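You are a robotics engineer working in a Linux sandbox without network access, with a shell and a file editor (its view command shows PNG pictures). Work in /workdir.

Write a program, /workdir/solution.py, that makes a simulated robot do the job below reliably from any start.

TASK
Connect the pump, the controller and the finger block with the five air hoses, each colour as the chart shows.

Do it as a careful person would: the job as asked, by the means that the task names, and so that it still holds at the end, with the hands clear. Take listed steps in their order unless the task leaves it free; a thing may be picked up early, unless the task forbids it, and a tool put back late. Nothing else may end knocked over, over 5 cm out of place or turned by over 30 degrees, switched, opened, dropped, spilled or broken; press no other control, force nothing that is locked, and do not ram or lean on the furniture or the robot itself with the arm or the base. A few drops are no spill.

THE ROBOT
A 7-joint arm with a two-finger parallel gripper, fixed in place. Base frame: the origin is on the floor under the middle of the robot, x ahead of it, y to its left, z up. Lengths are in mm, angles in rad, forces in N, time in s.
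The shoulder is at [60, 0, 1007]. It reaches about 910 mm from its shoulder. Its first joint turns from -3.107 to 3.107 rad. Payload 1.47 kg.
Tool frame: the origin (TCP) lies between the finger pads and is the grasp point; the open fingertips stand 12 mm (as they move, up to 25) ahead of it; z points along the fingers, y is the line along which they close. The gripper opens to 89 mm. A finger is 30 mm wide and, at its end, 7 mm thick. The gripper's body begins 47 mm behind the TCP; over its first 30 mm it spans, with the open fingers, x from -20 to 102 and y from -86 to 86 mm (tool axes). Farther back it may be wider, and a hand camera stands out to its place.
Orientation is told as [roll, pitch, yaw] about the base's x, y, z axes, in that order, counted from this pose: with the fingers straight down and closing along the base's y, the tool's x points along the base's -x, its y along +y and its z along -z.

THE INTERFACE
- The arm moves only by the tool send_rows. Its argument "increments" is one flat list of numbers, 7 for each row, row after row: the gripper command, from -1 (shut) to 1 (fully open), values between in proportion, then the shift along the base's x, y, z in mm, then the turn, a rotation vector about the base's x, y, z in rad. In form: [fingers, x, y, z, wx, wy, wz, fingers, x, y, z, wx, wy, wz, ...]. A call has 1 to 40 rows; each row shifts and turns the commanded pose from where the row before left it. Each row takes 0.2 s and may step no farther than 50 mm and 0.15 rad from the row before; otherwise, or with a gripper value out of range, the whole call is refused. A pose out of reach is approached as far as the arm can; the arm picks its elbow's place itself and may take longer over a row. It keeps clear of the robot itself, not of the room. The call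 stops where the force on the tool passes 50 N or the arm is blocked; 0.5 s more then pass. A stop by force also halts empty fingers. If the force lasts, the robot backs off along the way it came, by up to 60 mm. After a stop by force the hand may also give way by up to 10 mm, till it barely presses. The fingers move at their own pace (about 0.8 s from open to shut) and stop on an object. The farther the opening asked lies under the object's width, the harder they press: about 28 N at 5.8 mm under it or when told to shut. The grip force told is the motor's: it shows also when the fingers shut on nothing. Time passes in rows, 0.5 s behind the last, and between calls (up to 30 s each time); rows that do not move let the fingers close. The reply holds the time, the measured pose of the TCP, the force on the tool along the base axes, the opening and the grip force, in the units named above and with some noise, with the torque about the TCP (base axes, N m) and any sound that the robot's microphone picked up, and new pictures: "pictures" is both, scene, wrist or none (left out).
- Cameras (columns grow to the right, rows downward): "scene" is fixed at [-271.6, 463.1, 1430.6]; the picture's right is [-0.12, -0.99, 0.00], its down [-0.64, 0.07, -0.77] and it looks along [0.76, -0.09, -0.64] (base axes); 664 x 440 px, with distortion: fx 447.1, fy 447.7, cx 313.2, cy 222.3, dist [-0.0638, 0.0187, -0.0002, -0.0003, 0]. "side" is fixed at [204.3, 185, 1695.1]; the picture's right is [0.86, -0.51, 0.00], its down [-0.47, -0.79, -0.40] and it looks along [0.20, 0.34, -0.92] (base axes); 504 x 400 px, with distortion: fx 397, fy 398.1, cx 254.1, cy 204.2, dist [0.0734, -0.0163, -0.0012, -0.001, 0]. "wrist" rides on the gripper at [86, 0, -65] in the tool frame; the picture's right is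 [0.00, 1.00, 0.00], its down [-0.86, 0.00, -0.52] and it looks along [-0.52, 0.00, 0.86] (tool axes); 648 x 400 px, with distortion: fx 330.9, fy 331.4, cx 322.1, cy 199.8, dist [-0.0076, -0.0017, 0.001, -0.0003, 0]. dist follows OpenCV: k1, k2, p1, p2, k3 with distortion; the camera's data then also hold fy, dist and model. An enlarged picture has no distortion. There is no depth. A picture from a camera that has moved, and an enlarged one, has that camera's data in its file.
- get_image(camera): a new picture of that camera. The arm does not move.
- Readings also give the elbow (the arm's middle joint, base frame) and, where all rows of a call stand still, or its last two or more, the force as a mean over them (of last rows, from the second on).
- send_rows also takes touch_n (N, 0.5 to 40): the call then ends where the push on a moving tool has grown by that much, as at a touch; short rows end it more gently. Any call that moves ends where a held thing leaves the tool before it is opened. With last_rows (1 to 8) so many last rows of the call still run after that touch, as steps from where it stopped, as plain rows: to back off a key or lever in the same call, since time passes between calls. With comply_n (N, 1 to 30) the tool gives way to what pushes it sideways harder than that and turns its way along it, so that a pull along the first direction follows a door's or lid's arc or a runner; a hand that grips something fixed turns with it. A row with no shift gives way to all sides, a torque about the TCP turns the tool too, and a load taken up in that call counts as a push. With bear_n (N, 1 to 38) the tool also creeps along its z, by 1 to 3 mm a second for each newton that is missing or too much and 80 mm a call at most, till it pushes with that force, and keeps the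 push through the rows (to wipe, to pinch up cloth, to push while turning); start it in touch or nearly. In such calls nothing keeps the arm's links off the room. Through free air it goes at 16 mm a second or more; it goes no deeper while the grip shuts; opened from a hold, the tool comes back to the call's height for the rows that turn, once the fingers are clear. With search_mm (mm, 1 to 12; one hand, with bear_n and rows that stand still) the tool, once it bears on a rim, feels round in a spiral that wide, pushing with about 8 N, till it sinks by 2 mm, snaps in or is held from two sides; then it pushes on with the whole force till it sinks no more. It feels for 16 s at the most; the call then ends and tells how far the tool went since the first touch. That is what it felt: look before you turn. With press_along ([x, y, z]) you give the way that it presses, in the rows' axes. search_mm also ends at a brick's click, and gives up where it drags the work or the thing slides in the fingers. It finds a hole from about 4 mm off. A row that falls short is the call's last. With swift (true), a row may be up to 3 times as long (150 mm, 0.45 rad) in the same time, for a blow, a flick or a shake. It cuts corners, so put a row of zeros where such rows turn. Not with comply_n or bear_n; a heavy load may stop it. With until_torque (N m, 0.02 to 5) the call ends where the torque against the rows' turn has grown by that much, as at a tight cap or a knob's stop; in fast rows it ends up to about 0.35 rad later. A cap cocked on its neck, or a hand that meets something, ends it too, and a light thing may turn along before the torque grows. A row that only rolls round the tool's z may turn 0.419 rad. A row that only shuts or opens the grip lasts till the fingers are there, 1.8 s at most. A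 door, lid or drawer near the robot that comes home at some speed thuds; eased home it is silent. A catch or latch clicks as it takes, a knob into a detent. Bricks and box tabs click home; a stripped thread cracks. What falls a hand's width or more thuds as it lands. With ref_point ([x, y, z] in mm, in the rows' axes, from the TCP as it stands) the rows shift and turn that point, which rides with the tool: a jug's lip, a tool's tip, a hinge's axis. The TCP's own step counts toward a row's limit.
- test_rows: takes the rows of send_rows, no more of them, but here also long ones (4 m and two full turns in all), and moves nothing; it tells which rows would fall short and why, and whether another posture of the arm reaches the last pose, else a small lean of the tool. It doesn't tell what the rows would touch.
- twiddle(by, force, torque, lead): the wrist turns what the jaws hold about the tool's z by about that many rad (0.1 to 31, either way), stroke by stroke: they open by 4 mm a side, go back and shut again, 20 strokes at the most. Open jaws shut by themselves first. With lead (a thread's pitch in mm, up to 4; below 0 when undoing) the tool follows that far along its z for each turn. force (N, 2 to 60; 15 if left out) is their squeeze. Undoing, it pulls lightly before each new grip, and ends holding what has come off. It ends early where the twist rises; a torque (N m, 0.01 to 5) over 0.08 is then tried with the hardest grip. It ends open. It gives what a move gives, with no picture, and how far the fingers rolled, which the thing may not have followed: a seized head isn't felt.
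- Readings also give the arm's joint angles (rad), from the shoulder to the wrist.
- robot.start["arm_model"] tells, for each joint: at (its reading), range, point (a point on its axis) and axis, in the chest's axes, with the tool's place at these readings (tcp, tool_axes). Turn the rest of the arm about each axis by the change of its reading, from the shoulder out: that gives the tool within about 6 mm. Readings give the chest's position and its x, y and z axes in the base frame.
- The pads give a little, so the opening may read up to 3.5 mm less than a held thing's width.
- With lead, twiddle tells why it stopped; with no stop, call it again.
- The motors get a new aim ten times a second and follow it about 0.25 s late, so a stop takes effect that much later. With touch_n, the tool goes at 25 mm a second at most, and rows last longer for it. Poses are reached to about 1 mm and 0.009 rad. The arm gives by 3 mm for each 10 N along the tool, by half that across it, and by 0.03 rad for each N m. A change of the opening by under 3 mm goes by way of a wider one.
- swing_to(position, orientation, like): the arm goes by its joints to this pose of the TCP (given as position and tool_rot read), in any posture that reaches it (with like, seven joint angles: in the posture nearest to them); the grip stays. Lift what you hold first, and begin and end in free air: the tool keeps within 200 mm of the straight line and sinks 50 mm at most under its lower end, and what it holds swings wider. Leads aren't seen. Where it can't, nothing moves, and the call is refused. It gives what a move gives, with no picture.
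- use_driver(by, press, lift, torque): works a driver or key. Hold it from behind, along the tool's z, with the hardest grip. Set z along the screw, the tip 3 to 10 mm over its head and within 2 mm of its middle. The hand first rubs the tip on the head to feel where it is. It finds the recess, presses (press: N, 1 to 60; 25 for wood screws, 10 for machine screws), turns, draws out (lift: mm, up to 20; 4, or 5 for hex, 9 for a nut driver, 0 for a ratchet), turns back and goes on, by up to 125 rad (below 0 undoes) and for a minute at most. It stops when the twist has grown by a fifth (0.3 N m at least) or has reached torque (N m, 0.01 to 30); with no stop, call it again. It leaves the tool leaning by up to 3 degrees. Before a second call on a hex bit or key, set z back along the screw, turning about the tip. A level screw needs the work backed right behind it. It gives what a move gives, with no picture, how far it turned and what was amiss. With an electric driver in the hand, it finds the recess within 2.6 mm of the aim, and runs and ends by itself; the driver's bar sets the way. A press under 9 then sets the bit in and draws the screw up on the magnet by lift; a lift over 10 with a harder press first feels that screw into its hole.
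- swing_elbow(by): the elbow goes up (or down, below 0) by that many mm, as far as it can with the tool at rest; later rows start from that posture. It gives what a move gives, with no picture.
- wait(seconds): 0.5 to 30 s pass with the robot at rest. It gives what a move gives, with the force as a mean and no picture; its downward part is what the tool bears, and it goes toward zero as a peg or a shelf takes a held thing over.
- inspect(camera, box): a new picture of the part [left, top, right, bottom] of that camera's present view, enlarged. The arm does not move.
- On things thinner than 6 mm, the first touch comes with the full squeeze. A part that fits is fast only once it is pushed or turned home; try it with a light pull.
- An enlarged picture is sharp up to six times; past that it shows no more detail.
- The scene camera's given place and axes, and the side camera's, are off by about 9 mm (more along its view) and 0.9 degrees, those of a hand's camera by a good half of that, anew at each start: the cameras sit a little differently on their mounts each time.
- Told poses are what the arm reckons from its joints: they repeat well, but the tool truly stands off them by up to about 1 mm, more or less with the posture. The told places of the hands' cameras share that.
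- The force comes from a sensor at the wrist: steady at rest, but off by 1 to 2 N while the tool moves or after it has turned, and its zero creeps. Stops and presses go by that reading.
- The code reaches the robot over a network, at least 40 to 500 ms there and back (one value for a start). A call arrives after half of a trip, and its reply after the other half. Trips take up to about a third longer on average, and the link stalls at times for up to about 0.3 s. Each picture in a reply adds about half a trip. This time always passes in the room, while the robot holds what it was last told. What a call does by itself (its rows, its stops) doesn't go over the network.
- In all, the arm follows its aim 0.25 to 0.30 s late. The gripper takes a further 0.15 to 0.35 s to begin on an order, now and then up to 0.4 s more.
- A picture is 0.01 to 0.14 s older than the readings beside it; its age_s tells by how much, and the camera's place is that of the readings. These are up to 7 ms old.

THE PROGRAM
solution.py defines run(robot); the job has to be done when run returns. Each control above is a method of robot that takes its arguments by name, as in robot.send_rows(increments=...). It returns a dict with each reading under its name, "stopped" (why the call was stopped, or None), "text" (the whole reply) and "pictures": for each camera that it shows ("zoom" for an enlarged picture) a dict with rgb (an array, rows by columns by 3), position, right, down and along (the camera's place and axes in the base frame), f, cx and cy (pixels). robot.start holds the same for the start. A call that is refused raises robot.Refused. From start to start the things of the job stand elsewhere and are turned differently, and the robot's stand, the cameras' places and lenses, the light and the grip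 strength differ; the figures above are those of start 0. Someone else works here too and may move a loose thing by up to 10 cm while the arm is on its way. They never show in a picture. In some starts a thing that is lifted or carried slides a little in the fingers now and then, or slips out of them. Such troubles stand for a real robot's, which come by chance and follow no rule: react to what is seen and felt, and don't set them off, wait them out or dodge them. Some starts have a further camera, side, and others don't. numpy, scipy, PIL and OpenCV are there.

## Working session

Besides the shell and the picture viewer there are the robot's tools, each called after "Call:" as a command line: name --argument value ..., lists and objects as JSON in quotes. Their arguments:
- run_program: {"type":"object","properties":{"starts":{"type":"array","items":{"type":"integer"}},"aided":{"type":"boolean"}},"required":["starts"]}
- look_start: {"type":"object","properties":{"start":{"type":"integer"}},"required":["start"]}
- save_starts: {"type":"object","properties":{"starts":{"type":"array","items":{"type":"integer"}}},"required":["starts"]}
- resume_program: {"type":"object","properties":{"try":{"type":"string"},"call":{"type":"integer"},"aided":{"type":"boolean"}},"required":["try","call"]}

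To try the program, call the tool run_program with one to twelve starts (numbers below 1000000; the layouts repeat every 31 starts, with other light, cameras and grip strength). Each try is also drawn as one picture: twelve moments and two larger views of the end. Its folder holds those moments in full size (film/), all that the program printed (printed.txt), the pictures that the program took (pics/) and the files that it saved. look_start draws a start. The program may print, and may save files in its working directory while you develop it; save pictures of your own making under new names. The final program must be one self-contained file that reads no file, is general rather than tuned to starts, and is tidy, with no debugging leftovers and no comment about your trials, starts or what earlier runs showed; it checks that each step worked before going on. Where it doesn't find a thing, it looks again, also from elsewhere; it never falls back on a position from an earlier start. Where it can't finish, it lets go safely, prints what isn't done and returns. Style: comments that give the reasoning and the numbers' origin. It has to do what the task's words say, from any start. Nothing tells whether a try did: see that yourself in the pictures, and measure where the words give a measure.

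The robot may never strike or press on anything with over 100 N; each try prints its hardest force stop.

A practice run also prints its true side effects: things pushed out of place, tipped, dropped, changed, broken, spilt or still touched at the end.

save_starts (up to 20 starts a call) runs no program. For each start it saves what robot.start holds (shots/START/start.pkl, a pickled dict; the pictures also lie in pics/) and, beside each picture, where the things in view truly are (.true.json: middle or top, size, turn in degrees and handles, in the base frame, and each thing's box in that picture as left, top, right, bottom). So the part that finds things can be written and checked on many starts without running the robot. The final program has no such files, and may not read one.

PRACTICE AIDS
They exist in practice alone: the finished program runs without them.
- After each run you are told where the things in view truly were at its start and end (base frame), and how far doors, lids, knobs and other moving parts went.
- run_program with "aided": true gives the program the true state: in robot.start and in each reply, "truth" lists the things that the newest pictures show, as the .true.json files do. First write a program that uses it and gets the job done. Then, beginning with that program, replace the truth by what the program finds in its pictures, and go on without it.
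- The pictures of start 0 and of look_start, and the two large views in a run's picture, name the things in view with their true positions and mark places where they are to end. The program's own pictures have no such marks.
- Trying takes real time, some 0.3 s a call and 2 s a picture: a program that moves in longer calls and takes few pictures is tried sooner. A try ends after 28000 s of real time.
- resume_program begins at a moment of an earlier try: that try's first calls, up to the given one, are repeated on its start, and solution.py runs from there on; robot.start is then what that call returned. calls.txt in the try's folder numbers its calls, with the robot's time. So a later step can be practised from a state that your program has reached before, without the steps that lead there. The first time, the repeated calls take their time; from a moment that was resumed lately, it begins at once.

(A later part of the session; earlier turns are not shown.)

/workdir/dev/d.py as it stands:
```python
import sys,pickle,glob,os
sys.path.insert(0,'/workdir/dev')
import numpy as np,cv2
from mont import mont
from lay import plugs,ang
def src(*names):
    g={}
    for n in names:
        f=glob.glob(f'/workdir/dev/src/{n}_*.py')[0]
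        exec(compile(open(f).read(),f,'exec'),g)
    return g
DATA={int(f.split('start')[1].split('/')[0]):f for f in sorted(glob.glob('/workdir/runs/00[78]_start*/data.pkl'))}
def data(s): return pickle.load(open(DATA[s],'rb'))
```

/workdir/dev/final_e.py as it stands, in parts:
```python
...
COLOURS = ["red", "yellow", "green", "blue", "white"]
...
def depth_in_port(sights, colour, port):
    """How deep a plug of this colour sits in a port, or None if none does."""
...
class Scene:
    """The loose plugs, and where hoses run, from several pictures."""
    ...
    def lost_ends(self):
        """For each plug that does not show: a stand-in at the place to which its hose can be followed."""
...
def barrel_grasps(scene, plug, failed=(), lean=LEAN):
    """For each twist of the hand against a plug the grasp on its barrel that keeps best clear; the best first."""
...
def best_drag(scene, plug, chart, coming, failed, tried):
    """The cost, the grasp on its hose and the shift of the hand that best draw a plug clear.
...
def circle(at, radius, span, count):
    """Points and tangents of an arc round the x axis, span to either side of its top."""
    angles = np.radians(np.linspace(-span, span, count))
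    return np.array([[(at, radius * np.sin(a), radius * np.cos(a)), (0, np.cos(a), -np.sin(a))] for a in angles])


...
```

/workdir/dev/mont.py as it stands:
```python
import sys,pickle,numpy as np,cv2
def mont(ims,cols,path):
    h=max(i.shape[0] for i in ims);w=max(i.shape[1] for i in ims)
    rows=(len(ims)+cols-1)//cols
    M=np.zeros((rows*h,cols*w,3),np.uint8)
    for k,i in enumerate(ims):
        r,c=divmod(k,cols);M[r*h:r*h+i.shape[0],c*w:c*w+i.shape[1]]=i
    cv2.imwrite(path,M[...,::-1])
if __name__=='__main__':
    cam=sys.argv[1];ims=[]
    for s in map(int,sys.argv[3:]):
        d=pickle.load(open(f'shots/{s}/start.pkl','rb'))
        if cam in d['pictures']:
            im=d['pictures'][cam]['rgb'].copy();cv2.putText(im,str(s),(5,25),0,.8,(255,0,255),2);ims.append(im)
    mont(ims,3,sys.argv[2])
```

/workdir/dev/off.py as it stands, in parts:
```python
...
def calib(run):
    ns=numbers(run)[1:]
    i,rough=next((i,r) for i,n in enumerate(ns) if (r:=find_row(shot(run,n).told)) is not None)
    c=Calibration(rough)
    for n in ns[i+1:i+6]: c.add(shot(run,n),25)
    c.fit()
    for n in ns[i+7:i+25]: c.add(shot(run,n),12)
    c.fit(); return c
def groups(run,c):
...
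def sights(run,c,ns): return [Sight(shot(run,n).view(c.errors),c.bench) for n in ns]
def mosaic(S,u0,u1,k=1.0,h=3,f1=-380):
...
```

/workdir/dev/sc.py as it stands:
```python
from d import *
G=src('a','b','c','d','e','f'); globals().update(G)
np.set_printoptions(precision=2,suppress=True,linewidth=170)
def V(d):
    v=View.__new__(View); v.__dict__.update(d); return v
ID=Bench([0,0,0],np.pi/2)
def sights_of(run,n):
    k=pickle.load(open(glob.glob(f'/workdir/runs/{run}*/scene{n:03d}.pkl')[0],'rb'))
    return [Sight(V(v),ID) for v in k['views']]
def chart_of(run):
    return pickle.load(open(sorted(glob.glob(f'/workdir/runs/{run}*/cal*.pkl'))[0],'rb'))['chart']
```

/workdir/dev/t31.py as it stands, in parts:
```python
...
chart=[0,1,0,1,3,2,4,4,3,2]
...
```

```bash
cd /workdir; cat dev/src/a_base.py; cat dev/off.py; ls runs/044_start213 runs/044_start213/pics | head -30; tail -30 runs/044_start213/calls.txt; ls runs/044_start213/pics | tail -3
```

```text
"""Connect the pump, the controller and the finger block with five air hoses, as the chart shows.

All is found with the hand camera. The row of ports gives the bench's frame, and shows how the camera's
mount and the joints err; the chart gives each port's colour. Then the program looks along the bench, does
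one step, and looks again. A step puts a plug in, or moves one that the fingers cannot reach or that would
be covered. A plug counts as connected once it has clicked, has stood a light pull and shows in its port.

Lengths are in mm, angles in rad, forces in N. A cost of 1 stands for about one more step's trouble.
"""

import collections
import functools
import itertools

import cv2
import numpy as np
from scipy.ndimage import binary_closing, gaussian_filter
from scipy.optimize import least_squares
from scipy.signal import find_peaks
from scipy.spatial.transform import Rotation

UP = np.array([0.0, 0.0, 1.0])

# The three boxes are screwed down side by side, with their ports in one row. Their sizes, and the
# ports' distances along the row from the pump's AIR port, are triangulated from pictures.
PORT_NAMES = ["AIR", "VAC", "P", "V", "1", "2", "3", "A", "B", "C"]
PORT_U = np.array([0.0, 44, 139, 181, 231, 273, 315, 405, 447, 489])
PORT_H = 45.0          # height of the ports over the bench
PORTS = np.c_[PORT_U, np.zeros(10), np.full(10, PORT_H)]    # their mouths in the bench frame
BOX_H = 90.0           # height of the boxes
BENCH_END = 550.0      # the bench ends just past the finger block
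FULL_OPEN = 88.8       # the gripper's widest opening


class GiveUp(Exception):
    """The job cannot go on."""


# ---------------------------------------------------------------- geometry

def unit(v):
    return v / np.linalg.norm(v, axis=-1, keepdims=True)


def heading_vector(heading, rise=0.0):
    return np.array([np.cos(heading) * np.cos(rise), np.sin(heading) * np.cos(rise), np.sin(rise)])


def wrap(angle):
    return (angle + np.pi) % (2 * np.pi) - np.pi


def about_z(angle):
    return Rotation.from_euler("z", angle).as_matrix()


def tool_axes(roll, pitch, yaw):
    """The tool's axes as columns, for angles as the robot tells them."""
    return Rotation.from_euler("xyz", [roll, pitch, yaw]).as_matrix() @ np.diag([-1.0, 1, -1])


def turn_between(start, end):
    """The rotation vector that takes one set of axes into another."""
    return Rotation.from_matrix(end @ start.T).as_rotvec()


class View:
    """A picture with its camera's place and axes (columns: right, down, along)."""

    def __init__(self, picture):
        self.rgb = np.asarray(picture["rgb"])
        self.place = np.array(picture["position"], float)
        told = np.array([picture[k] for k in ("right", "down", "along")], float).T
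        self.axes = Rotation.from_matrix(told).as_matrix()
        self.focal = np.array([picture["f"], picture.get("fy", picture["f"])], float)
        self.centre = np.array([picture["cx"], picture["cy"]], float)
        self.dist = np.array(picture.get("dist", np.zeros(5)), float)

    def changed(self, place, axes):
        view = View.__new__(View)
        view.__dict__.update(self.__dict__, place=place, axes=axes)
        return view

    def seen_from(self, origin, axes):
        """The same view, told in another frame."""
        return self.changed(axes.T @ (self.place - origin), axes.T @ self.axes)

    def project(self, points):
        local = (np.asarray(points) - self.place) @ self.axes
        depth = np.maximum(local[..., 2], 1.0)
        x, y = np.clip(local[..., 0] / depth, -2, 2), np.clip(local[..., 1] / depth, -2, 2)
        k1, k2, p1, p2, k3 = self.dist
        r2 = x * x + y * y
        radial = 1 + r2 * (k1 + r2 * (k2 + r2 * k3))
        bent = np.stack([x * radial + 2 * p1 * x * y + p2 * (r2 + 2 * x * x),
                         y * radial + 2 * p2 * x * y + p1 * (r2 + 2 * y * y)], -1)
        return bent * self.focal + self.centre

    def shows(self, points):
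        pixels = self.project(points)
        return ((pixels >= 0) & (pixels <= np.array(self.rgb.shape[1::-1]) - 1)).all(-1)

    def rays(self, pixels):
        matrix = np.array([[self.focal[0], 0, self.centre[0]], [0, self.focal[1], self.centre[1]], [0, 0, 1]])
        flat = cv2.undistortPoints(np.array(pixels, float).reshape(-1, 1, 2), matrix, self.dist)[:, 0]
        return unit(np.c_[flat, np.ones(len(flat))] @ self.axes.T)

    def on_level(self, pixels, height):
        """Where the pixels' rays meet a level plane."""
        rays = self.rays(pixels)
        return self.place + rays * (height - self.place[2]) / np.minimum(rays[:, 2:], -1e-3)

    def sample(self, image, points, outside=0.0):
        """Values of an image of this view's size where the points show."""
        pixels = self.project(points).astype(np.float32)
        shape = pixels.shape[:-1]
        flat = pixels.reshape(-1, 2)
        width = 1024    # remap takes fewer than 32768 rows and columns
        padded = np.resize(flat, (-(-len(flat) // width) * width, 2)).reshape(-1, width, 2)
        values = cv2.remap(image, padded, None, cv2.INTER_LINEAR,
                           borderMode=cv2.BORDER_CONSTANT, borderValue=[outside] * 4)
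        return values.reshape(-1, *image.shape[2:])[:len(flat)].reshape(*shape, *image.shape[2:])


# ---------------------------------------------------------------- the arm

class Kinematics:
    """The arm's joints, to choose postures that keep clear of the joint limits.

    With the camera on the robot's side of the hand, the last joint works near one of its ends
    (+-175 degrees), and it cannot change ends with a hose in the hand. Swinging the elbow aside,
    as the robot does by itself at a limit, wins up to 45 degrees.
    """

    def __init__(self, start):
        model = start["arm_model"]
        chest, chest_axes = np.array(start["chest position"]), np.array(start["chest axes"]).T
        self.at, self.range = np.array(model["at"]), np.array(model["range"])
        self.points = chest + np.array(model["point"]) @ chest_axes.T
        self.shoulder = self.points[0]
        self.axes = unit(np.array(model["axis"]) @ chest_axes.T)
        self.tcp = chest + chest_axes @ model["tcp"]
        self.tool = Rotation.from_matrix(chest_axes @ np.array(model["tool_axes"]).T).as_matrix()

    def forward(self, joints):
        """The tool's place and axes, the Jacobian (decimetres and radians), and the elbow's place."""
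        turn, shift, points, axes = np.eye(3), np.zeros(3), [], []
        steps = Rotation.from_rotvec(self.axes * (joints - self.at)[:, None]).as_matrix()
        for point, axis, step in zip(self.points, self.axes, steps):
            points.append(turn @ point + shift)
            axes.append(turn @ axis)
            shift, turn = shift + turn @ (point - step @ point), turn @ step
        tcp = turn @ self.tcp + shift
        return tcp, turn @ self.tool, np.c_[np.cross(axes, tcp - np.array(points)) / 100, axes].T, points[3]

    def solve(self, place, axes, joints):
        """The joint angles next to these that reach a pose, or None."""
        for _ in range(30):
            tcp, tool, jacobian, _ = self.forward(joints)
            error = np.r_[(place - tcp) / 100, turn_between(tool, axes)]
            if np.linalg.norm(error) < 2e-3:
                return joints
            step = jacobian.T @ np.linalg.solve(jacobian @ jacobian.T + 1e-3 * np.eye(6), error)
            joints = joints + step / max(1, np.abs(step).max() / 0.4)
        return None

    def azimuth(self, place):
        return np.arctan2(*(place - self.shoulder)[1::-1])

    def posture(self, pose, end):
        """How far at least the elbow swings aside for a pose with the last joint near one end, and the joint angles."""
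        azimuth = self.azimuth(pose[0])
        joints = np.array([azimuth, 0.5, 0, 1.9, 0, 0.7, end * np.pi])
        for _ in range(30):
            joints = self.solve(*pose, joints)
            if joints is None:
                break
            _, _, jacobian, elbow = self.forward(joints)
            aside = abs((elbow - self.shoulder) @ heading_vector(azimuth + np.pi / 2))
            # More than 60 degrees wins next to nothing, and farther back the elbow meets the robot's stand.
            if aside > 255 or elbow[0] < self.shoulder[0] - 140:
                break
            if np.minimum(joints - self.range[:, 0], self.range[:, 1] - joints).min() > 0.05:
                return aside, joints
            swing = np.linalg.svd(jacobian)[2][-1]    # the motion that leaves the tool where it is
            joints = joints - 0.15 * end * np.sign(swing[6]) * swing
        return np.inf, None

    def best_end(self, poses, now):
        """The end from which all the poses are reached most easily, the present one if it does well enough, or None."""
        strain = {end: max(self.posture(pose, end)[0] for pose in poses) + 150 * (end * now[6] < 0) for end in (-1, 1)}
        end = min(strain, key=strain.get)
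        return end if strain[end] < np.inf else None


class Shot:
    """A picture of the hand camera, with its place as told and with how that depends on the robot's errors.

    The errors are a shift and a turn of the camera on its mount, and an offset of each joint's reading.
    """

    def __init__(self, picture, tcp, jacobian):
        self.told = view = View(picture)
        lever = np.cross(jacobian[3:].T, view.place - tcp).T
        self.shifts = np.c_[view.axes, np.zeros((3, 3)), 100 * jacobian[:3] + lever]
        self.turns = np.c_[np.zeros((3, 3)), view.axes, jacobian[3:]]

    def view(self, errors):
        return self.told.changed(self.told.place + self.shifts @ errors,
                                 Rotation.from_rotvec(self.turns @ errors).as_matrix() @ self.told.axes)


class Arm:
    """Moves to absolute poses in the base frame and keeps the last readings, corrected for the known errors."""

    def __init__(self, robot):
        self.robot = robot
        self.kinematics = Kinematics(robot.start)
        self.opening = FULL_OPEN
        self.heard = ""
        self.free_height = -np.inf    # over this the hand may spin round
        self.errors = np.zeros(13)    # see Shot
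        self.aim, self.aim_axes = np.array(robot.start["position"], float), tool_axes(*robot.start["tool_rot"])
        self.shift_error, self.turn_error = np.zeros(3), np.eye(3)
        self.read(robot.start)
        self.camera = self.shot().told.seen_from(self.place, self.axes)    # in the tool frame

    def read(self, reply):
        self.reply = reply
        self.joints = np.array(reply["joint angles"], float)
        self.jacobian = self.kinematics.forward(self.joints)[2]
        self.force = np.array(reply.get("mean force", reply["force"]), float)
        self.width = reply["width"]
        self.heard += " " + str(reply.get("heard", ""))
        self.correct(self.errors)

    def correct(self, errors):
        """Work out where the tool, and the robot's aim for it, truly are."""
        off = self.jacobian @ errors[6:]
        shift, turn = 100 * off[:3], Rotation.from_rotvec(off[3:]).as_matrix()
        self.place, self.axes = self.reply["position"] + shift, turn @ tool_axes(*self.reply["tool_rot"])
        self.aim, self.aim_axes = self.aim + shift - self.shift_error, turn @ self.turn_error.T @ self.aim_axes
        self.errors, self.shift_error, self.turn_error = errors, shift, turn

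    def move(self, place=None, axes=None, opening=None, step=45.0, rest=0, via=(), picture=False, **options):
        """Go in straight lines through the poses in via to a pose. True if the arm got there.

        A row may step 50 mm and 0.15 rad, and a call takes 40 rows. rest adds rows that stand still.
        """
        if opening is not None:
            self.opening = opening
        grip = float(np.clip(2 * self.opening / FULL_OPEN - 1, -1, 1))
        goal = (self.aim if place is None else np.array(place, float), self.aim_axes if axes is None else axes)
        rows, start = [], self.aim
        for place, axes in (*via, goal):
            change = np.r_[place - self.aim, turn_between(self.aim_axes, axes)]
            count = int(max(np.linalg.norm(change[:3]) / step, np.linalg.norm(change[3:]) / 0.14)) + 1
            rows += [[grip, *(change / count).tolist()]] * count
            self.aim, self.aim_axes = place, axes
        rows += [[grip] + [0.0] * 6] * rest
        for first in range(0, len(rows), 40):
            shown = "wrist" if picture and first + 40 >= len(rows) else "none"
            self.read(self.robot.send_rows(increments=sum(rows[first:first + 40], []), pictures=shown, **options))
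            if self.reply["stopped"]:
                break
        if self.reply["stopped"] and "touch_n" in options and not via:
            # After a touch the robot's aim stays on the line, as far along as the tool got.
            line = unit(self.aim - start)
            self.aim = start + line * (line @ (self.place - start))
        # Poses are reached to 1 mm and 0.01 rad, and the arm gives 3 mm for each 10 N.
        strayed = (np.linalg.norm(self.place - self.aim) > (10 if "touch_n" in options else 4)
                   or np.linalg.norm(turn_between(self.axes, self.aim_axes)) > 0.06)
        if strayed or (self.reply["stopped"] and "touch_n" not in options):
            self.aim, self.aim_axes = self.place, self.axes
        return not (self.reply["stopped"] or strayed)

    def swing(self, pose, end):
        """Go by the joints to over a pose. The hand spins and sways on the way, so both ends are high up."""
        place = np.r_[pose[0][:2], max(pose[0][2], self.free_height)]
        turned = [about_z(end * turn) @ pose[1] for turn in (0, 0.25, 0.5, 0.75)]
        postures = [(*self.kinematics.posture((place, axes), end), axes) for axes in turned]
        _, joints, axes = next((posture for posture in postures if posture[0] < 150), postures[-1])
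        for turn in (0, 0.5 * np.sign(self.joints[6])):    # a wrist at its end can keep the arm from rising
            if self.aim[2] < self.free_height - 5:
                self.move(np.r_[self.aim[:2], self.free_height], about_z(turn) @ self.aim_axes)
        if joints is None or self.place[2] < self.free_height - 20:
            return False
        angles = Rotation.from_matrix(axes @ np.diag([-1.0, 1, -1])).as_euler("xyz")
        try:
            self.read(self.robot.swing_to(position=place.tolist(), orientation=angles.tolist(), like=joints.tolist()))
        except self.robot.Refused:
            return False
        self.aim, self.aim_axes = ((self.place, self.axes) if self.reply["stopped"]
                                   else (place + self.shift_error, self.turn_error @ axes))
        return not self.reply["stopped"]

    def prepare(self, poses):
        """Take a posture that reaches all these poses, by a swing to the first if need be. False if there is none."""
        end = self.kinematics.best_end(poses, self.joints)
        if end is None:
            return False
        # Close to the robot the first and third joints can wind up against each other.
        wound = abs(self.joints[0] - self.kinematics.azimuth(self.place)) > 1.6
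        return (end * self.joints[6] > 0 and not wound) or self.swing(poses[0], end)

    def travel(self, pose, **options):
        """Go through free air to a pose, or as near as the arm gets."""
        self.prepare([pose])
        if not self.move(*pose, **options) and not self.reply["stopped"]:    # the straight way may be a dead end
            end = self.kinematics.best_end([pose], self.joints)
            if end and self.swing(pose, end):
                self.move(*pose, **options)

    def shot(self):
        """The hand camera's picture of the last reply, or a new one."""
        pictures = self.reply.get("pictures") or {}
        if "wrist" not in pictures:
            pictures = self.robot.get_image(camera="wrist")["pictures"]
        return Shot(pictures["wrist"], self.place, self.jacobian)

    def zoom(self, point, times):
        """An enlarged view of the hand camera around a point in the base frame."""
        size = np.array(self.camera.rgb.shape[1::-1])
        half = size / times / 2
        pixel = self.camera.project(self.axes.T @ (point - self.place) - self.camera.axes @ self.errors[:3])
        middle = np.clip(pixel, half, size - half)
        box = [int(round(x)) for x in (*(middle - half), *(middle + half))]
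        picture = self.robot.inspect(camera="wrist", box=box)["pictures"]["zoom"]
        return Shot(picture, self.place, self.jacobian).view(self.errors)

    def camera_pose(self, eye, yaw, pitch, roll=0.0):
        """The tool's pose that puts the hand camera at eye."""
        axes = tool_axes(roll, pitch, yaw)
        return eye - axes @ self.camera.place, axes
# offline views of a clean-build run, from its saved pictures
from sc import *
import json
def pic(run,n,kind='wrist'):
    f=glob.glob(f'/workdir/runs/{run}*/pics/{n:03d}_{kind}')[0:0] or glob.glob(f'/workdir/runs/{run}*/pics/{n:03d}_{kind}.png')
    d=json.load(open(f[0][:-3]+'json')); d['rgb']=cv2.imread(f[0])[...,::-1].copy(); return d
def shot(run,n):
    d=pic(run,n); return Shot(d,np.array(d['position']),np.zeros((6,7)))
def numbers(run): return sorted(int(os.path.basename(f)[:3]) for f in glob.glob(f'/workdir/runs/{run}*/pics/*_wrist.png'))
def calib(run):
    ns=numbers(run)[1:]
    i,rough=next((i,r) for i,n in enumerate(ns) if (r:=find_row(shot(run,n).told)) is not None)
    c=Calibration(rough)
    for n in ns[i+1:i+6]: c.add(shot(run,n),25)
    c.fit()
    for n in ns[i+7:i+25]: c.add(shot(run,n),12)
    c.fit(); return c
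def groups(run,c):
    out=[];cur=[]
    for n in numbers(run)[8:]:
        v=View(pic(run,n)); h=c.bench.from_base(v.place)[2]
        if h>260 and (not cur or n-cur[-1]<4): cur.append(n)
        else:
            if len(cur)>=4: out.append(cur)
            cur=[n] if h>260 else []
    return out+([cur] if len(cur)>=4 else [])
def sights(run,c,ns): return [Sight(shot(run,n).view(c.errors),c.bench) for n in ns]
def mosaic(S,u0,u1,k=1.0,h=3,f1=-380):
    u,f=np.meshgrid(np.arange(u0,u1,1/k),np.arange(25,f1,-1/k)); P=np.dstack([u,f,np.full_like(u,h)])
    best=np.full(u.shape,-1e9); im=np.zeros(u.shape+(3,),np.uint8)
    for s in S:
        v=s.view; ok=v.sample(s.unhidden,P)>0.9; w=np.where(ok,-np.abs(u-v.place[0]),-1e9)
        g=v.rgb.astype(np.float32); g=np.clip(g/np.median(g.reshape(-1,3),0)*130,0,255).astype(np.uint8)
        m=w>best; im[m]=v.sample(g,P)[m]; best=np.maximum(best,w)
    for x in PORT_U: cv2.circle(im,(int((x-u0)*k),int(25*k)),3,(255,0,255),-1)
    return im
if __name__=='__main__':
    run=sys.argv[1]; u0,u1,a,b,cols=map(int,sys.argv[2:7]); c=calib(run); ims=[]
    for g in groups(run,c):
        if a<=g[0]<=b:
            im=mosaic(sights(run,c,g),u0,u1,1280/cols/(u1-u0),f1=-330); cv2.putText(im,str(g[0]),(3,im.shape[0]-6),0,.6,(255,0,255),2); ims.append(im)
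    mont(ims,cols,'/workdir/dev/v/a.png')
runs/044_start213:
calls.txt
film
film.png
pics
printed.txt
solution.py

runs/044_start213/pics:
000_scene.json
000_scene.png
000_side.json
000_side.png
000_wrist.json
000_wrist.png
001_wrist.json
001_wrist.png
002_wrist.json
002_wrist.png
003_wrist.json
003_wrist.png
005_wrist.json
005_wrist.png
006_wrist.json
006_wrist.png
007_wrist.json
007_wrist.png
009_wrist.json
009_wrist.png
010_wrist.json
581 1462.2 s send_rows
582 1464.0 s send_rows
583 1465.7 s send_rows
584 1467.6 s send_rows
585 1472.8 s send_rows
586 1474.5 s send_rows
587 1476.3 s send_rows
588 1478.2 s send_rows
589 1479.9 s send_rows
590 1481.5 s send_rows
591 1487.3 s send_rows
592 1489.0 s send_rows
593 1490.8 s send_rows
594 1492.5 s send_rows
595 1494.2 s send_rows
596 1496.0 s send_rows
597 1502.0 s send_rows
598 1503.9 s send_rows
599 1505.6 s send_rows
600 1507.4 s send_rows
601 1509.1 s send_rows
602 1511.0 s send_rows
603 1517.5 s send_rows
604 1519.0 s send_rows
605 1520.7 s send_rows
606 1522.5 s send_rows
607 1524.2 s send_rows
608 1526.1 s send_rows
609 1531.8 s send_rows
610 1532.6 s send_rows
664_wrist.png
665_wrist.json
665_wrist.png
```

```bash
cd /workdir/dev; cat > t80.py <<'E'
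from off import *
run=sys.argv[1]; c=calib(run); chart=[0,1,0,1,3,2,4,4,3,2]; ims=[]
G=groups(run,c); print([g[0] for g in G])
for g in G:
    if str(g[0]) in sys.argv[2:]:
        S=sights(run,c,g); ports={p:x for p in range(10) if (x:=depth_in_port(S,chart[p],p)) is not None}
        sc=Scene(S,chart,ports); k=640/700; im=mosaic(S,-100,600,k,f1=-460)
        px=lambda p:(int((p[0]+100)*k),int((25-p[1])*k))
        print(g[0],list(ports),[(COLOURS[p.colour],p.middle.round()) for p in sc.loose])
        for p in sc.lost_ends():
            print('lost',COLOURS[p.colour],p.middle.round(),np.degrees(p.heading).round())
            d=best_drag(sc,p,chart,(),[],[])
            if d[1]: print('drag',d[0],d[1].target.round(),d[2].round()); cv2.arrowedLine(im,px(d[1].target),px(d[1].target+d[2]),(255,0,255),1)
            cv2.circle(im,px(p.middle),5,(255,0,255),1)
        cv2.putText(im,str(g[0]),(3,im.shape[0]-6),0,.6,(255,0,255),2); ims.append(im)
mont(ims,2,'/workdir/dev/v/a.png')
E
python3 t80.py 044_start213 2>&1 | head -3
```

```text
[10, 38, 50, 81, 91, 112, 122, 141, 166, 188, 215, 235, 248, 272, 293, 309, 330, 356, 382, 410, 436]
Traceback (most recent call last):
  File "/workdir/dev/t80.py", line 16, in <module>
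```

View /workdir/runs/044_start213/film.png

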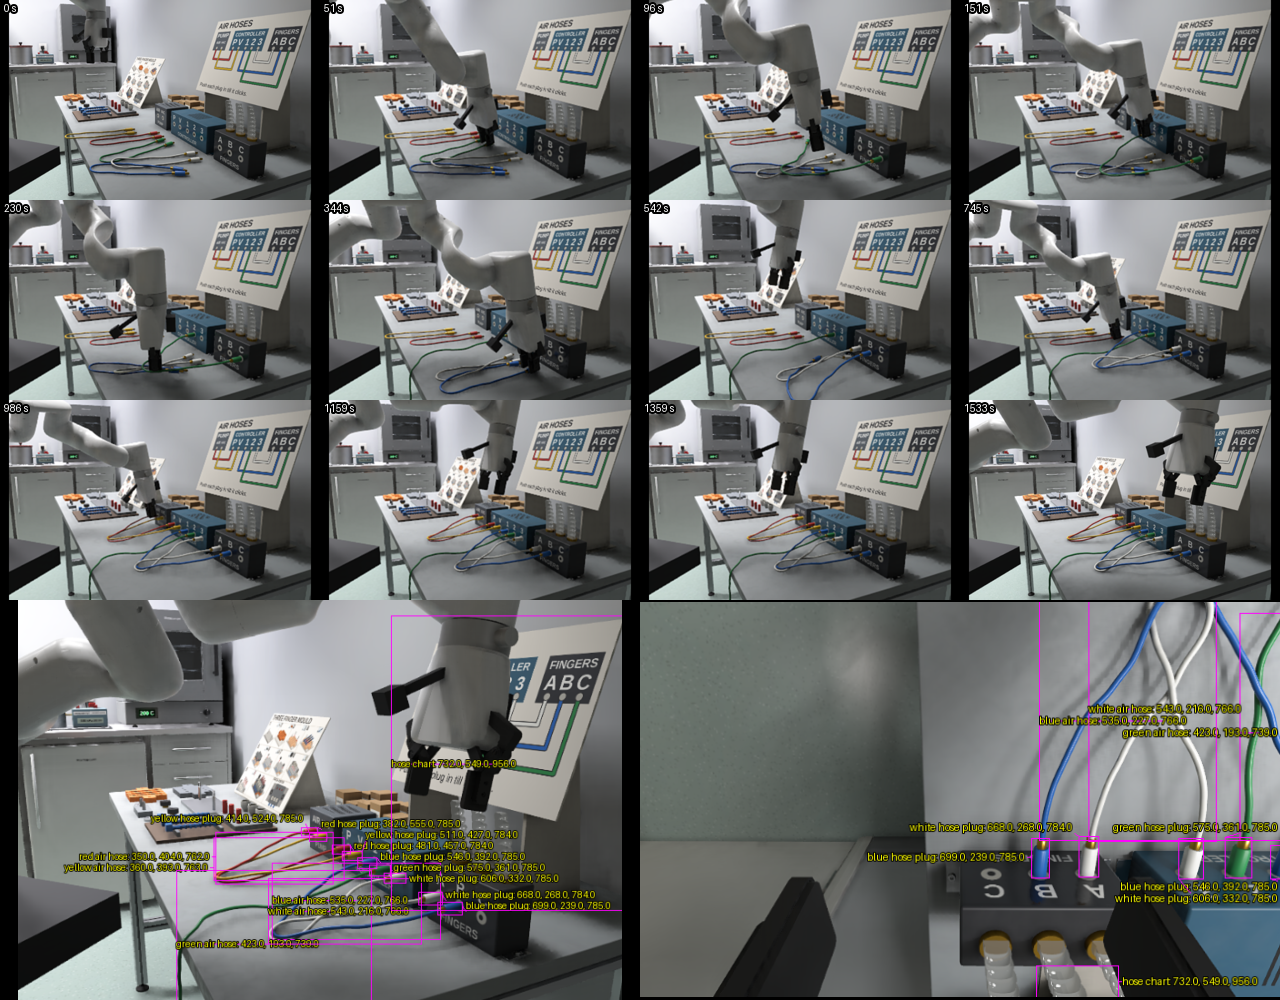

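```bash
cd /workdir/dev; python3 t80.py 044_start213 122 141 330 436 2>&1 | tail -20; sed -n 120,145p ../runs/044_start213/calls.txt; cat ../runs/044_start213/printed.txt
```

```text
Shell command timed out.
Tool interaction exceeded 880.0 seconds.
```

View /workdir/dev/v/a.png

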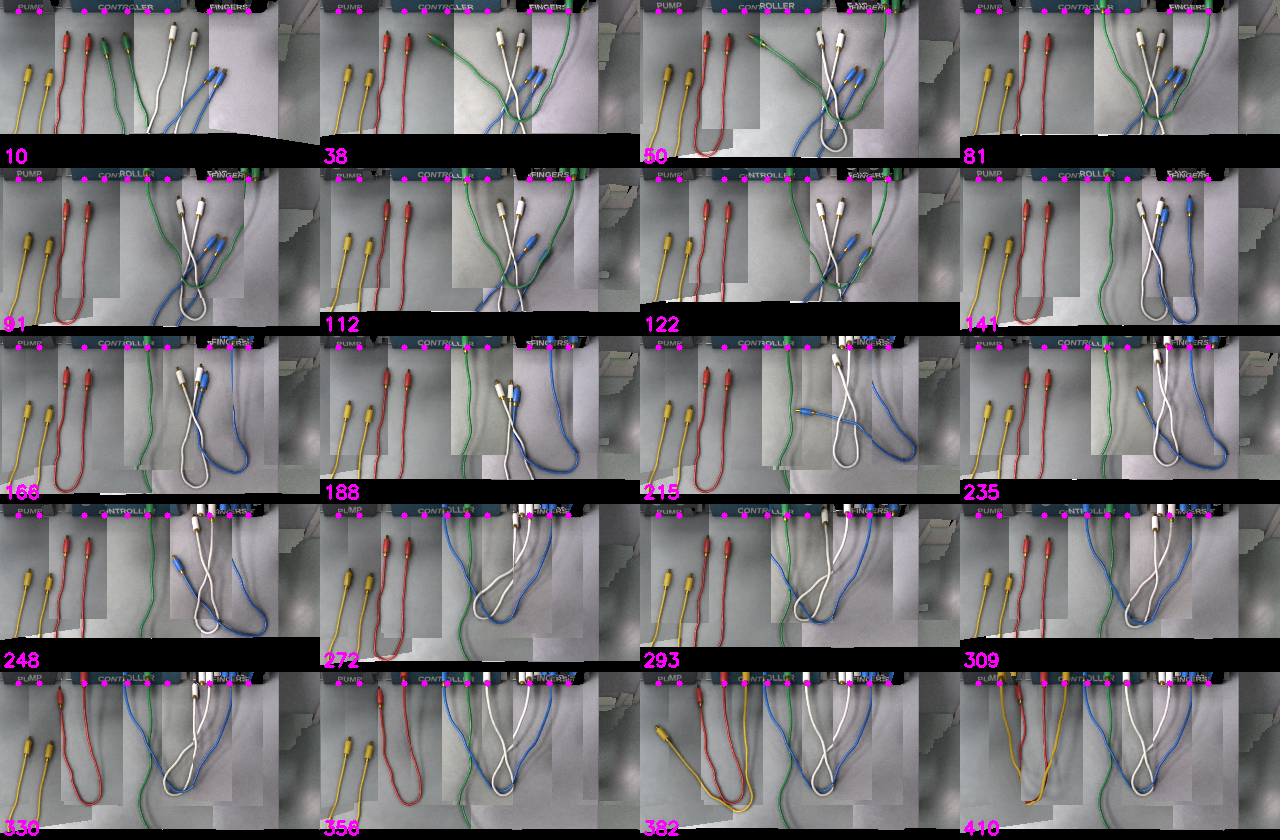

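```bash

```

```text
(no output)
```

```bash
ps aux --sort=-%cpu | head -8; free -m; nproc; cat /workdir/dev/sc.py | head -20
```

```text
USER       PID %CPU %MEM    VSZ   RSS TTY      STAT START   TIME COMMAND
root        51  1.2  0.0      0     0 ?        S    Dec22  15:41 [kswapd0]
root         1  0.4  0.3  67796 13784 ?        S<Ll Dec22   5:08 /process_api --firecracker-init --addr 0.0.0.0:2024 --max-ws-buffer-size 32768 --block-local-connections --log-vsock-port 5002 --control-vsock-port 5001 --listen-vsock-port 2024 --tcp-readiness-only --auth-required
root     29690  0.1  0.0      0     0 ?        I    19:42   0:02 [kworker/0:0-virtio_vsock]
root     29693  0.1  0.0      0     0 ?        R    19:50   0:01 [kworker/1:0+events_freezable]
root       354  0.0  0.0      0     0 ?        I<   Dec22   0:34 [kworker/1:1H-kblockd]
root        43  0.0  0.0      0     0 ?        SN   Dec22   0:29 [khugepaged]
               total        used        free      shared  buff/cache   available
Mem:            3984         380        3688          13          79        3604
Swap:              0           0           0
2
from d import *
G=src('a','b','c','d','e','f'); globals().update(G)
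np.set_printoptions(precision=2,suppress=True,linewidth=170)
def V(d):
    v=View.__new__(View); v.__dict__.update(d); return v
ID=Bench([0,0,0],np.pi/2)
def sights_of(run,n):
    k=pickle.load(open(glob.glob(f'/workdir/runs/{run}*/scene{n:03d}.pkl')[0],'rb'))
    return [Sight(V(v),ID) for v in k['views']]
def chart_of(run):
    return pickle.load(open(sorted(glob.glob(f'/workdir/runs/{run}*/cal*.pkl'))[0],'rb'))['chart']
```

```bash
cd /workdir/dev; ls ../runs/044_start213/pics | grep png | awk -F_ '$1>=120 && $1<=146' | tr '\n' ' '; sed -n 112,146p ../runs/044_start213/calls.txt | tr '\n' ';'; cat ../runs/044_start213/printed.txt; cat > t81.py <<'E'
import cv2,glob,sys
from mont import mont
run=sys.argv[1]; a,b=int(sys.argv[2]),int(sys.argv[3]); ims=[]
for f in sorted(glob.glob(f'/workdir/runs/{run}/pics/*.png')):
    n=int(f.split('/')[-1][:3])
    if a<=n<=b:
        im=cv2.resize(cv2.imread(f)[...,::-1],(640,395)).copy(); cv2.putText(im,str(n),(3,20),0,.7,(255,0,255),2); ims.append(im)
mont(ims,2,'/workdir/dev/v/a.png')
E
timeout 60 python3 t81.py 044_start213 125 142
```

```text
122_wrist.png 123_wrist.png 124_wrist.png 125_wrist.png 126_wrist.png 127_wrist.png 128_wrist.png 135_zoom.png 141_wrist.png 142_wrist.png 143_wrist.png 144_wrist.png 145_wrist.png 146_wrist.png 112 315.1 s send_rows;113 316.9 s send_rows;114 318.7 s send_rows;115 320.4 s send_rows;116 322.3 s send_rows;117 324.0 s send_rows;118 325.8 s send_rows;119 340.2 s send_rows;120 343.7 s send_rows;121 346.5 s send_rows;122 347.4 s send_rows;123 349.3 s send_rows;124 352.1 s send_rows;125 352.2 s inspect;126 354.2 s send_rows;127 355.5 s send_rows;128 356.7 s send_rows;129 359.4 s send_rows;130 361.7 s send_rows;131 364.3 s send_rows;132 365.2 s send_rows;133 366.9 s send_rows;134 368.2 s send_rows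;135 369.9 s send_rows;136 371.6 s send_rows;137 373.3 s send_rows;138 375.4 s send_rows;139 382.9 s send_rows;140 384.6 s send_rows;141 386.4 s send_rows;142 388.1 s send_rows;143 389.8 s send_rows;144 391.7 s send_rows;145 404.1 s send_rows;146 405.4 s send_rows;Not done: no way was found to get the remaining plugs in. Ports not connected: none.
```

View /workdir/dev/v/a.png

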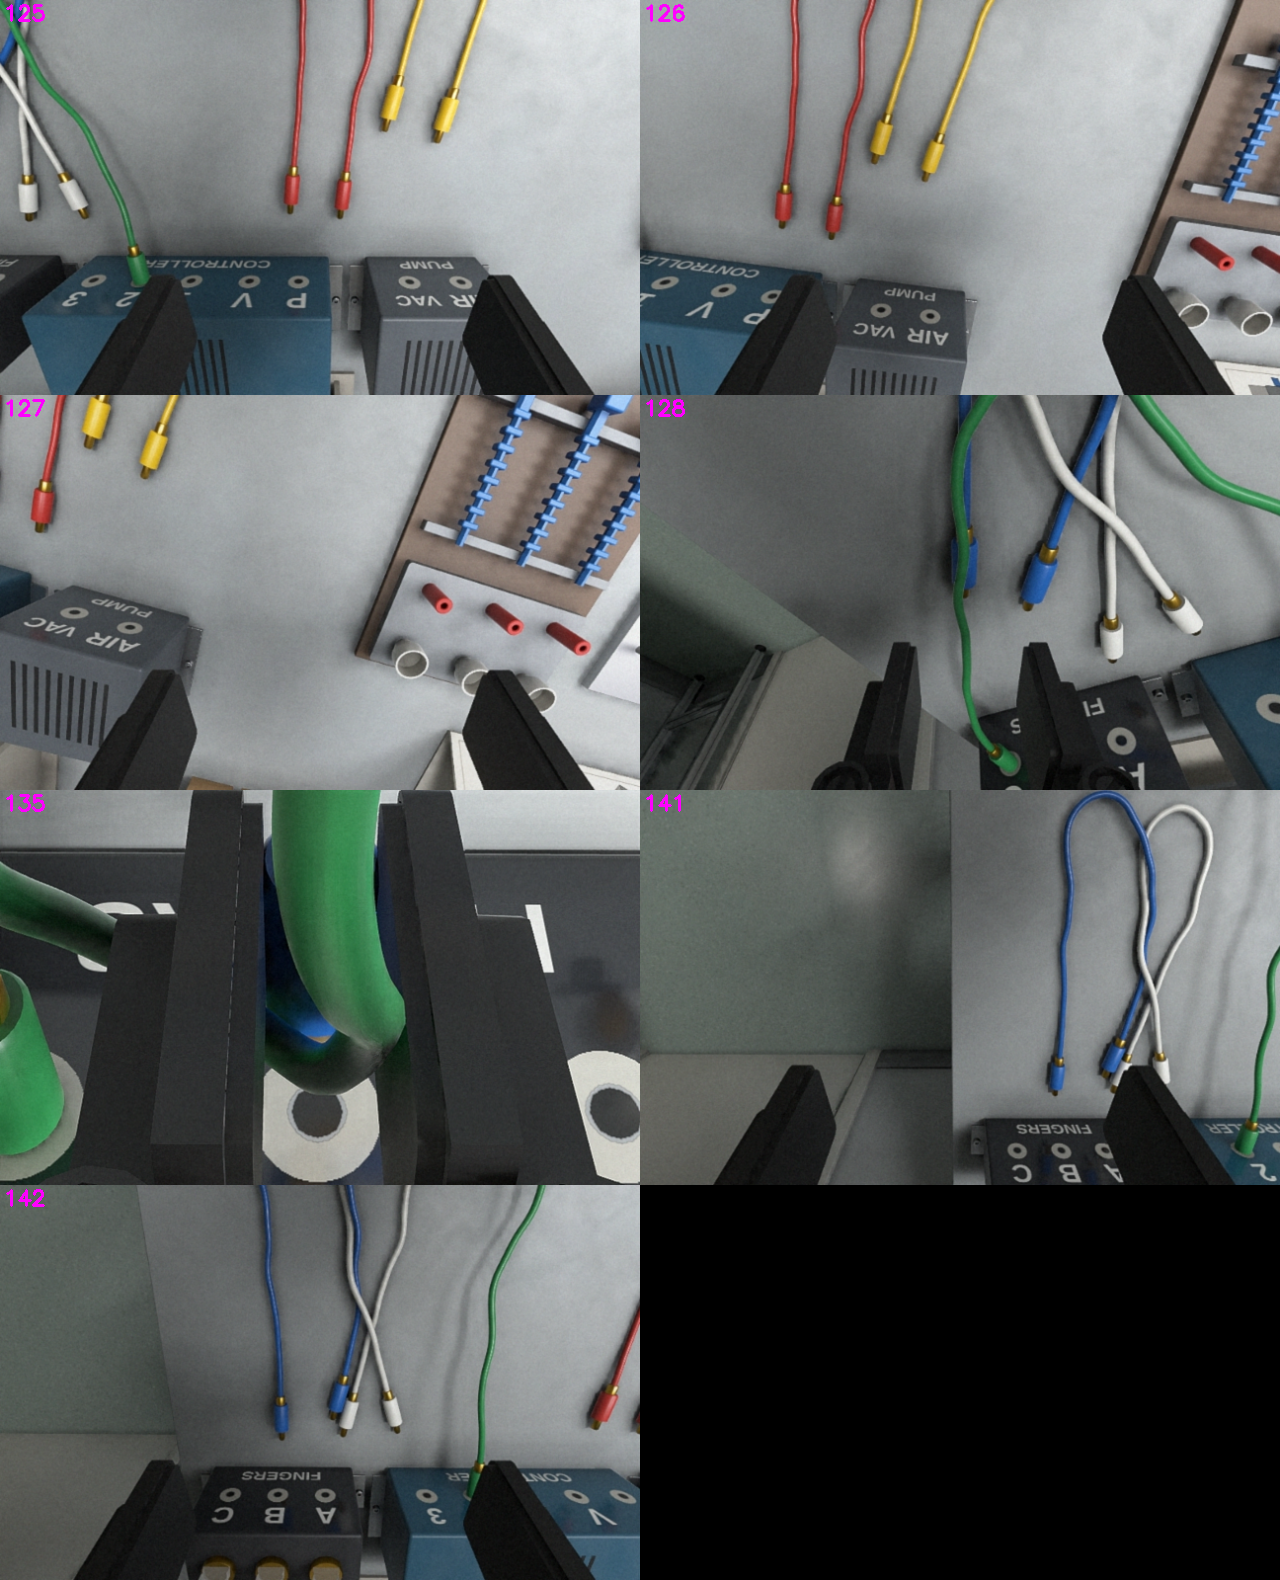

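```bash
cd /workdir/dev; cat > t80.py <<'E'
from off import *
run=sys.argv[1]; c=calib(run); chart=[0,1,0,1,3,2,4,4,3,2]; ims=[]
G=groups(run,c)
for g in G:
    if str(g[0]) in sys.argv[2:]:
        S=sights(run,c,g[:6]); ports={p:x for p in range(10) if (x:=depth_in_port(S,chart[p],p)) is not None}
        sc=Scene(S,chart,ports); k=640/700; im=mosaic(S,-100,600,k,f1=-400)
        px=lambda p:(int((p[0]+100)*k),int((25-p[1])*k))
        print(g[0],list(ports),flush=True)
        for p in sc.loose:
            gs=barrel_grasps(sc,p); cost=gs[0].cost if gs else 9
            d=best_drag(sc,p,chart,(),[],[]) if cost>1 else (0,None)
            print('  ',COLOURS[p.colour],p.middle.round(),'%.2f'%cost,'drag %.2f'%d[0],flush=True)
        for p in sc.lost_ends():
            print('lost',COLOURS[p.colour],p.middle.round(),np.degrees(p.heading).round())
            d=best_drag(sc,p,chart,(),[],[])
            if d[1]: print('drag',d[0],d[1].target.round(),d[2].round(),flush=True); cv2.arrowedLine(im,px(d[1].target),px(d[1].target+d[2]),(255,0,255),1)
            cv2.circle(im,px(p.middle),5,(255,0,255),1)
        cv2.putText(im,str(g[0]),(3,im.shape[0]-6),0,.6,(255,0,255),2); ims.append(im)
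mont(ims,2,'/workdir/dev/v/a.png')
E
(ulimit -v 3000000; time timeout 200 python3 t80.py 044_start213 112 122 141 436 2>&1 | tail -50)
```

```text
112 [5, 9]
   red [147. -69.   6.] 0.10 drag 0.00
   red [101. -65.   6.] 0.10 drag 0.00
   blue [ 408. -133.    6.] 0.10 drag 0.00
   blue [ 436. -163.    6.] 0.31 drag 0.00
   white [342. -63.   7.] 0.10 drag 0.00
   white [385. -62.   7.] 0.10 drag 0.00
   yellow [  18. -135.    6.] 0.10 drag 0.00
   yellow [  63. -144.    6.] 0.10 drag 0.00
122 [5, 9]
   red [146. -69.   6.] 0.10 drag 0.00
   red [100. -64.   6.] 0.10 drag 0.00
   blue [ 408. -133.    7.] 0.10 drag 0.00
   blue [ 436. -163.    6.] 0.19 drag 0.00
   white [342. -63.   7.] 0.10 drag 0.00
   white [385. -61.   7.] 0.11 drag 0.00
   yellow [  63. -144.    6.] 0.11 drag 0.00
   yellow [  18. -134.    6.] 0.10 drag 0.00
141 [5]
   red [146. -69.   6.] 0.10 drag 0.00
   red [100. -64.   6.] 0.10 drag 0.00
   blue [446. -56.   7.] 0.15 drag 0.00
   blue [394. -77.   6.] 1.02 drag 1.09
   white [343. -64.   7.] 0.10 drag 0.00
   white [383. -61.   7.] 0.76 drag 0.00
   yellow [  18. -135.    6.] 0.11 drag 0.00
   yellow [  63. -144.    6.] 0.10 drag 0.00
lost green [ 269. -711.    2.] -180.0
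436 [0, 1, 2, 3, 4, 5, 6, 7, 8]
lost green [ 254. -280.   10.] 174.0
drag 3.2277391557710775 [ 258. -240.   14.] [-31. 121.   0.]
real	0m35.319s
user	0m34.115s
sys	0m1.051s
```

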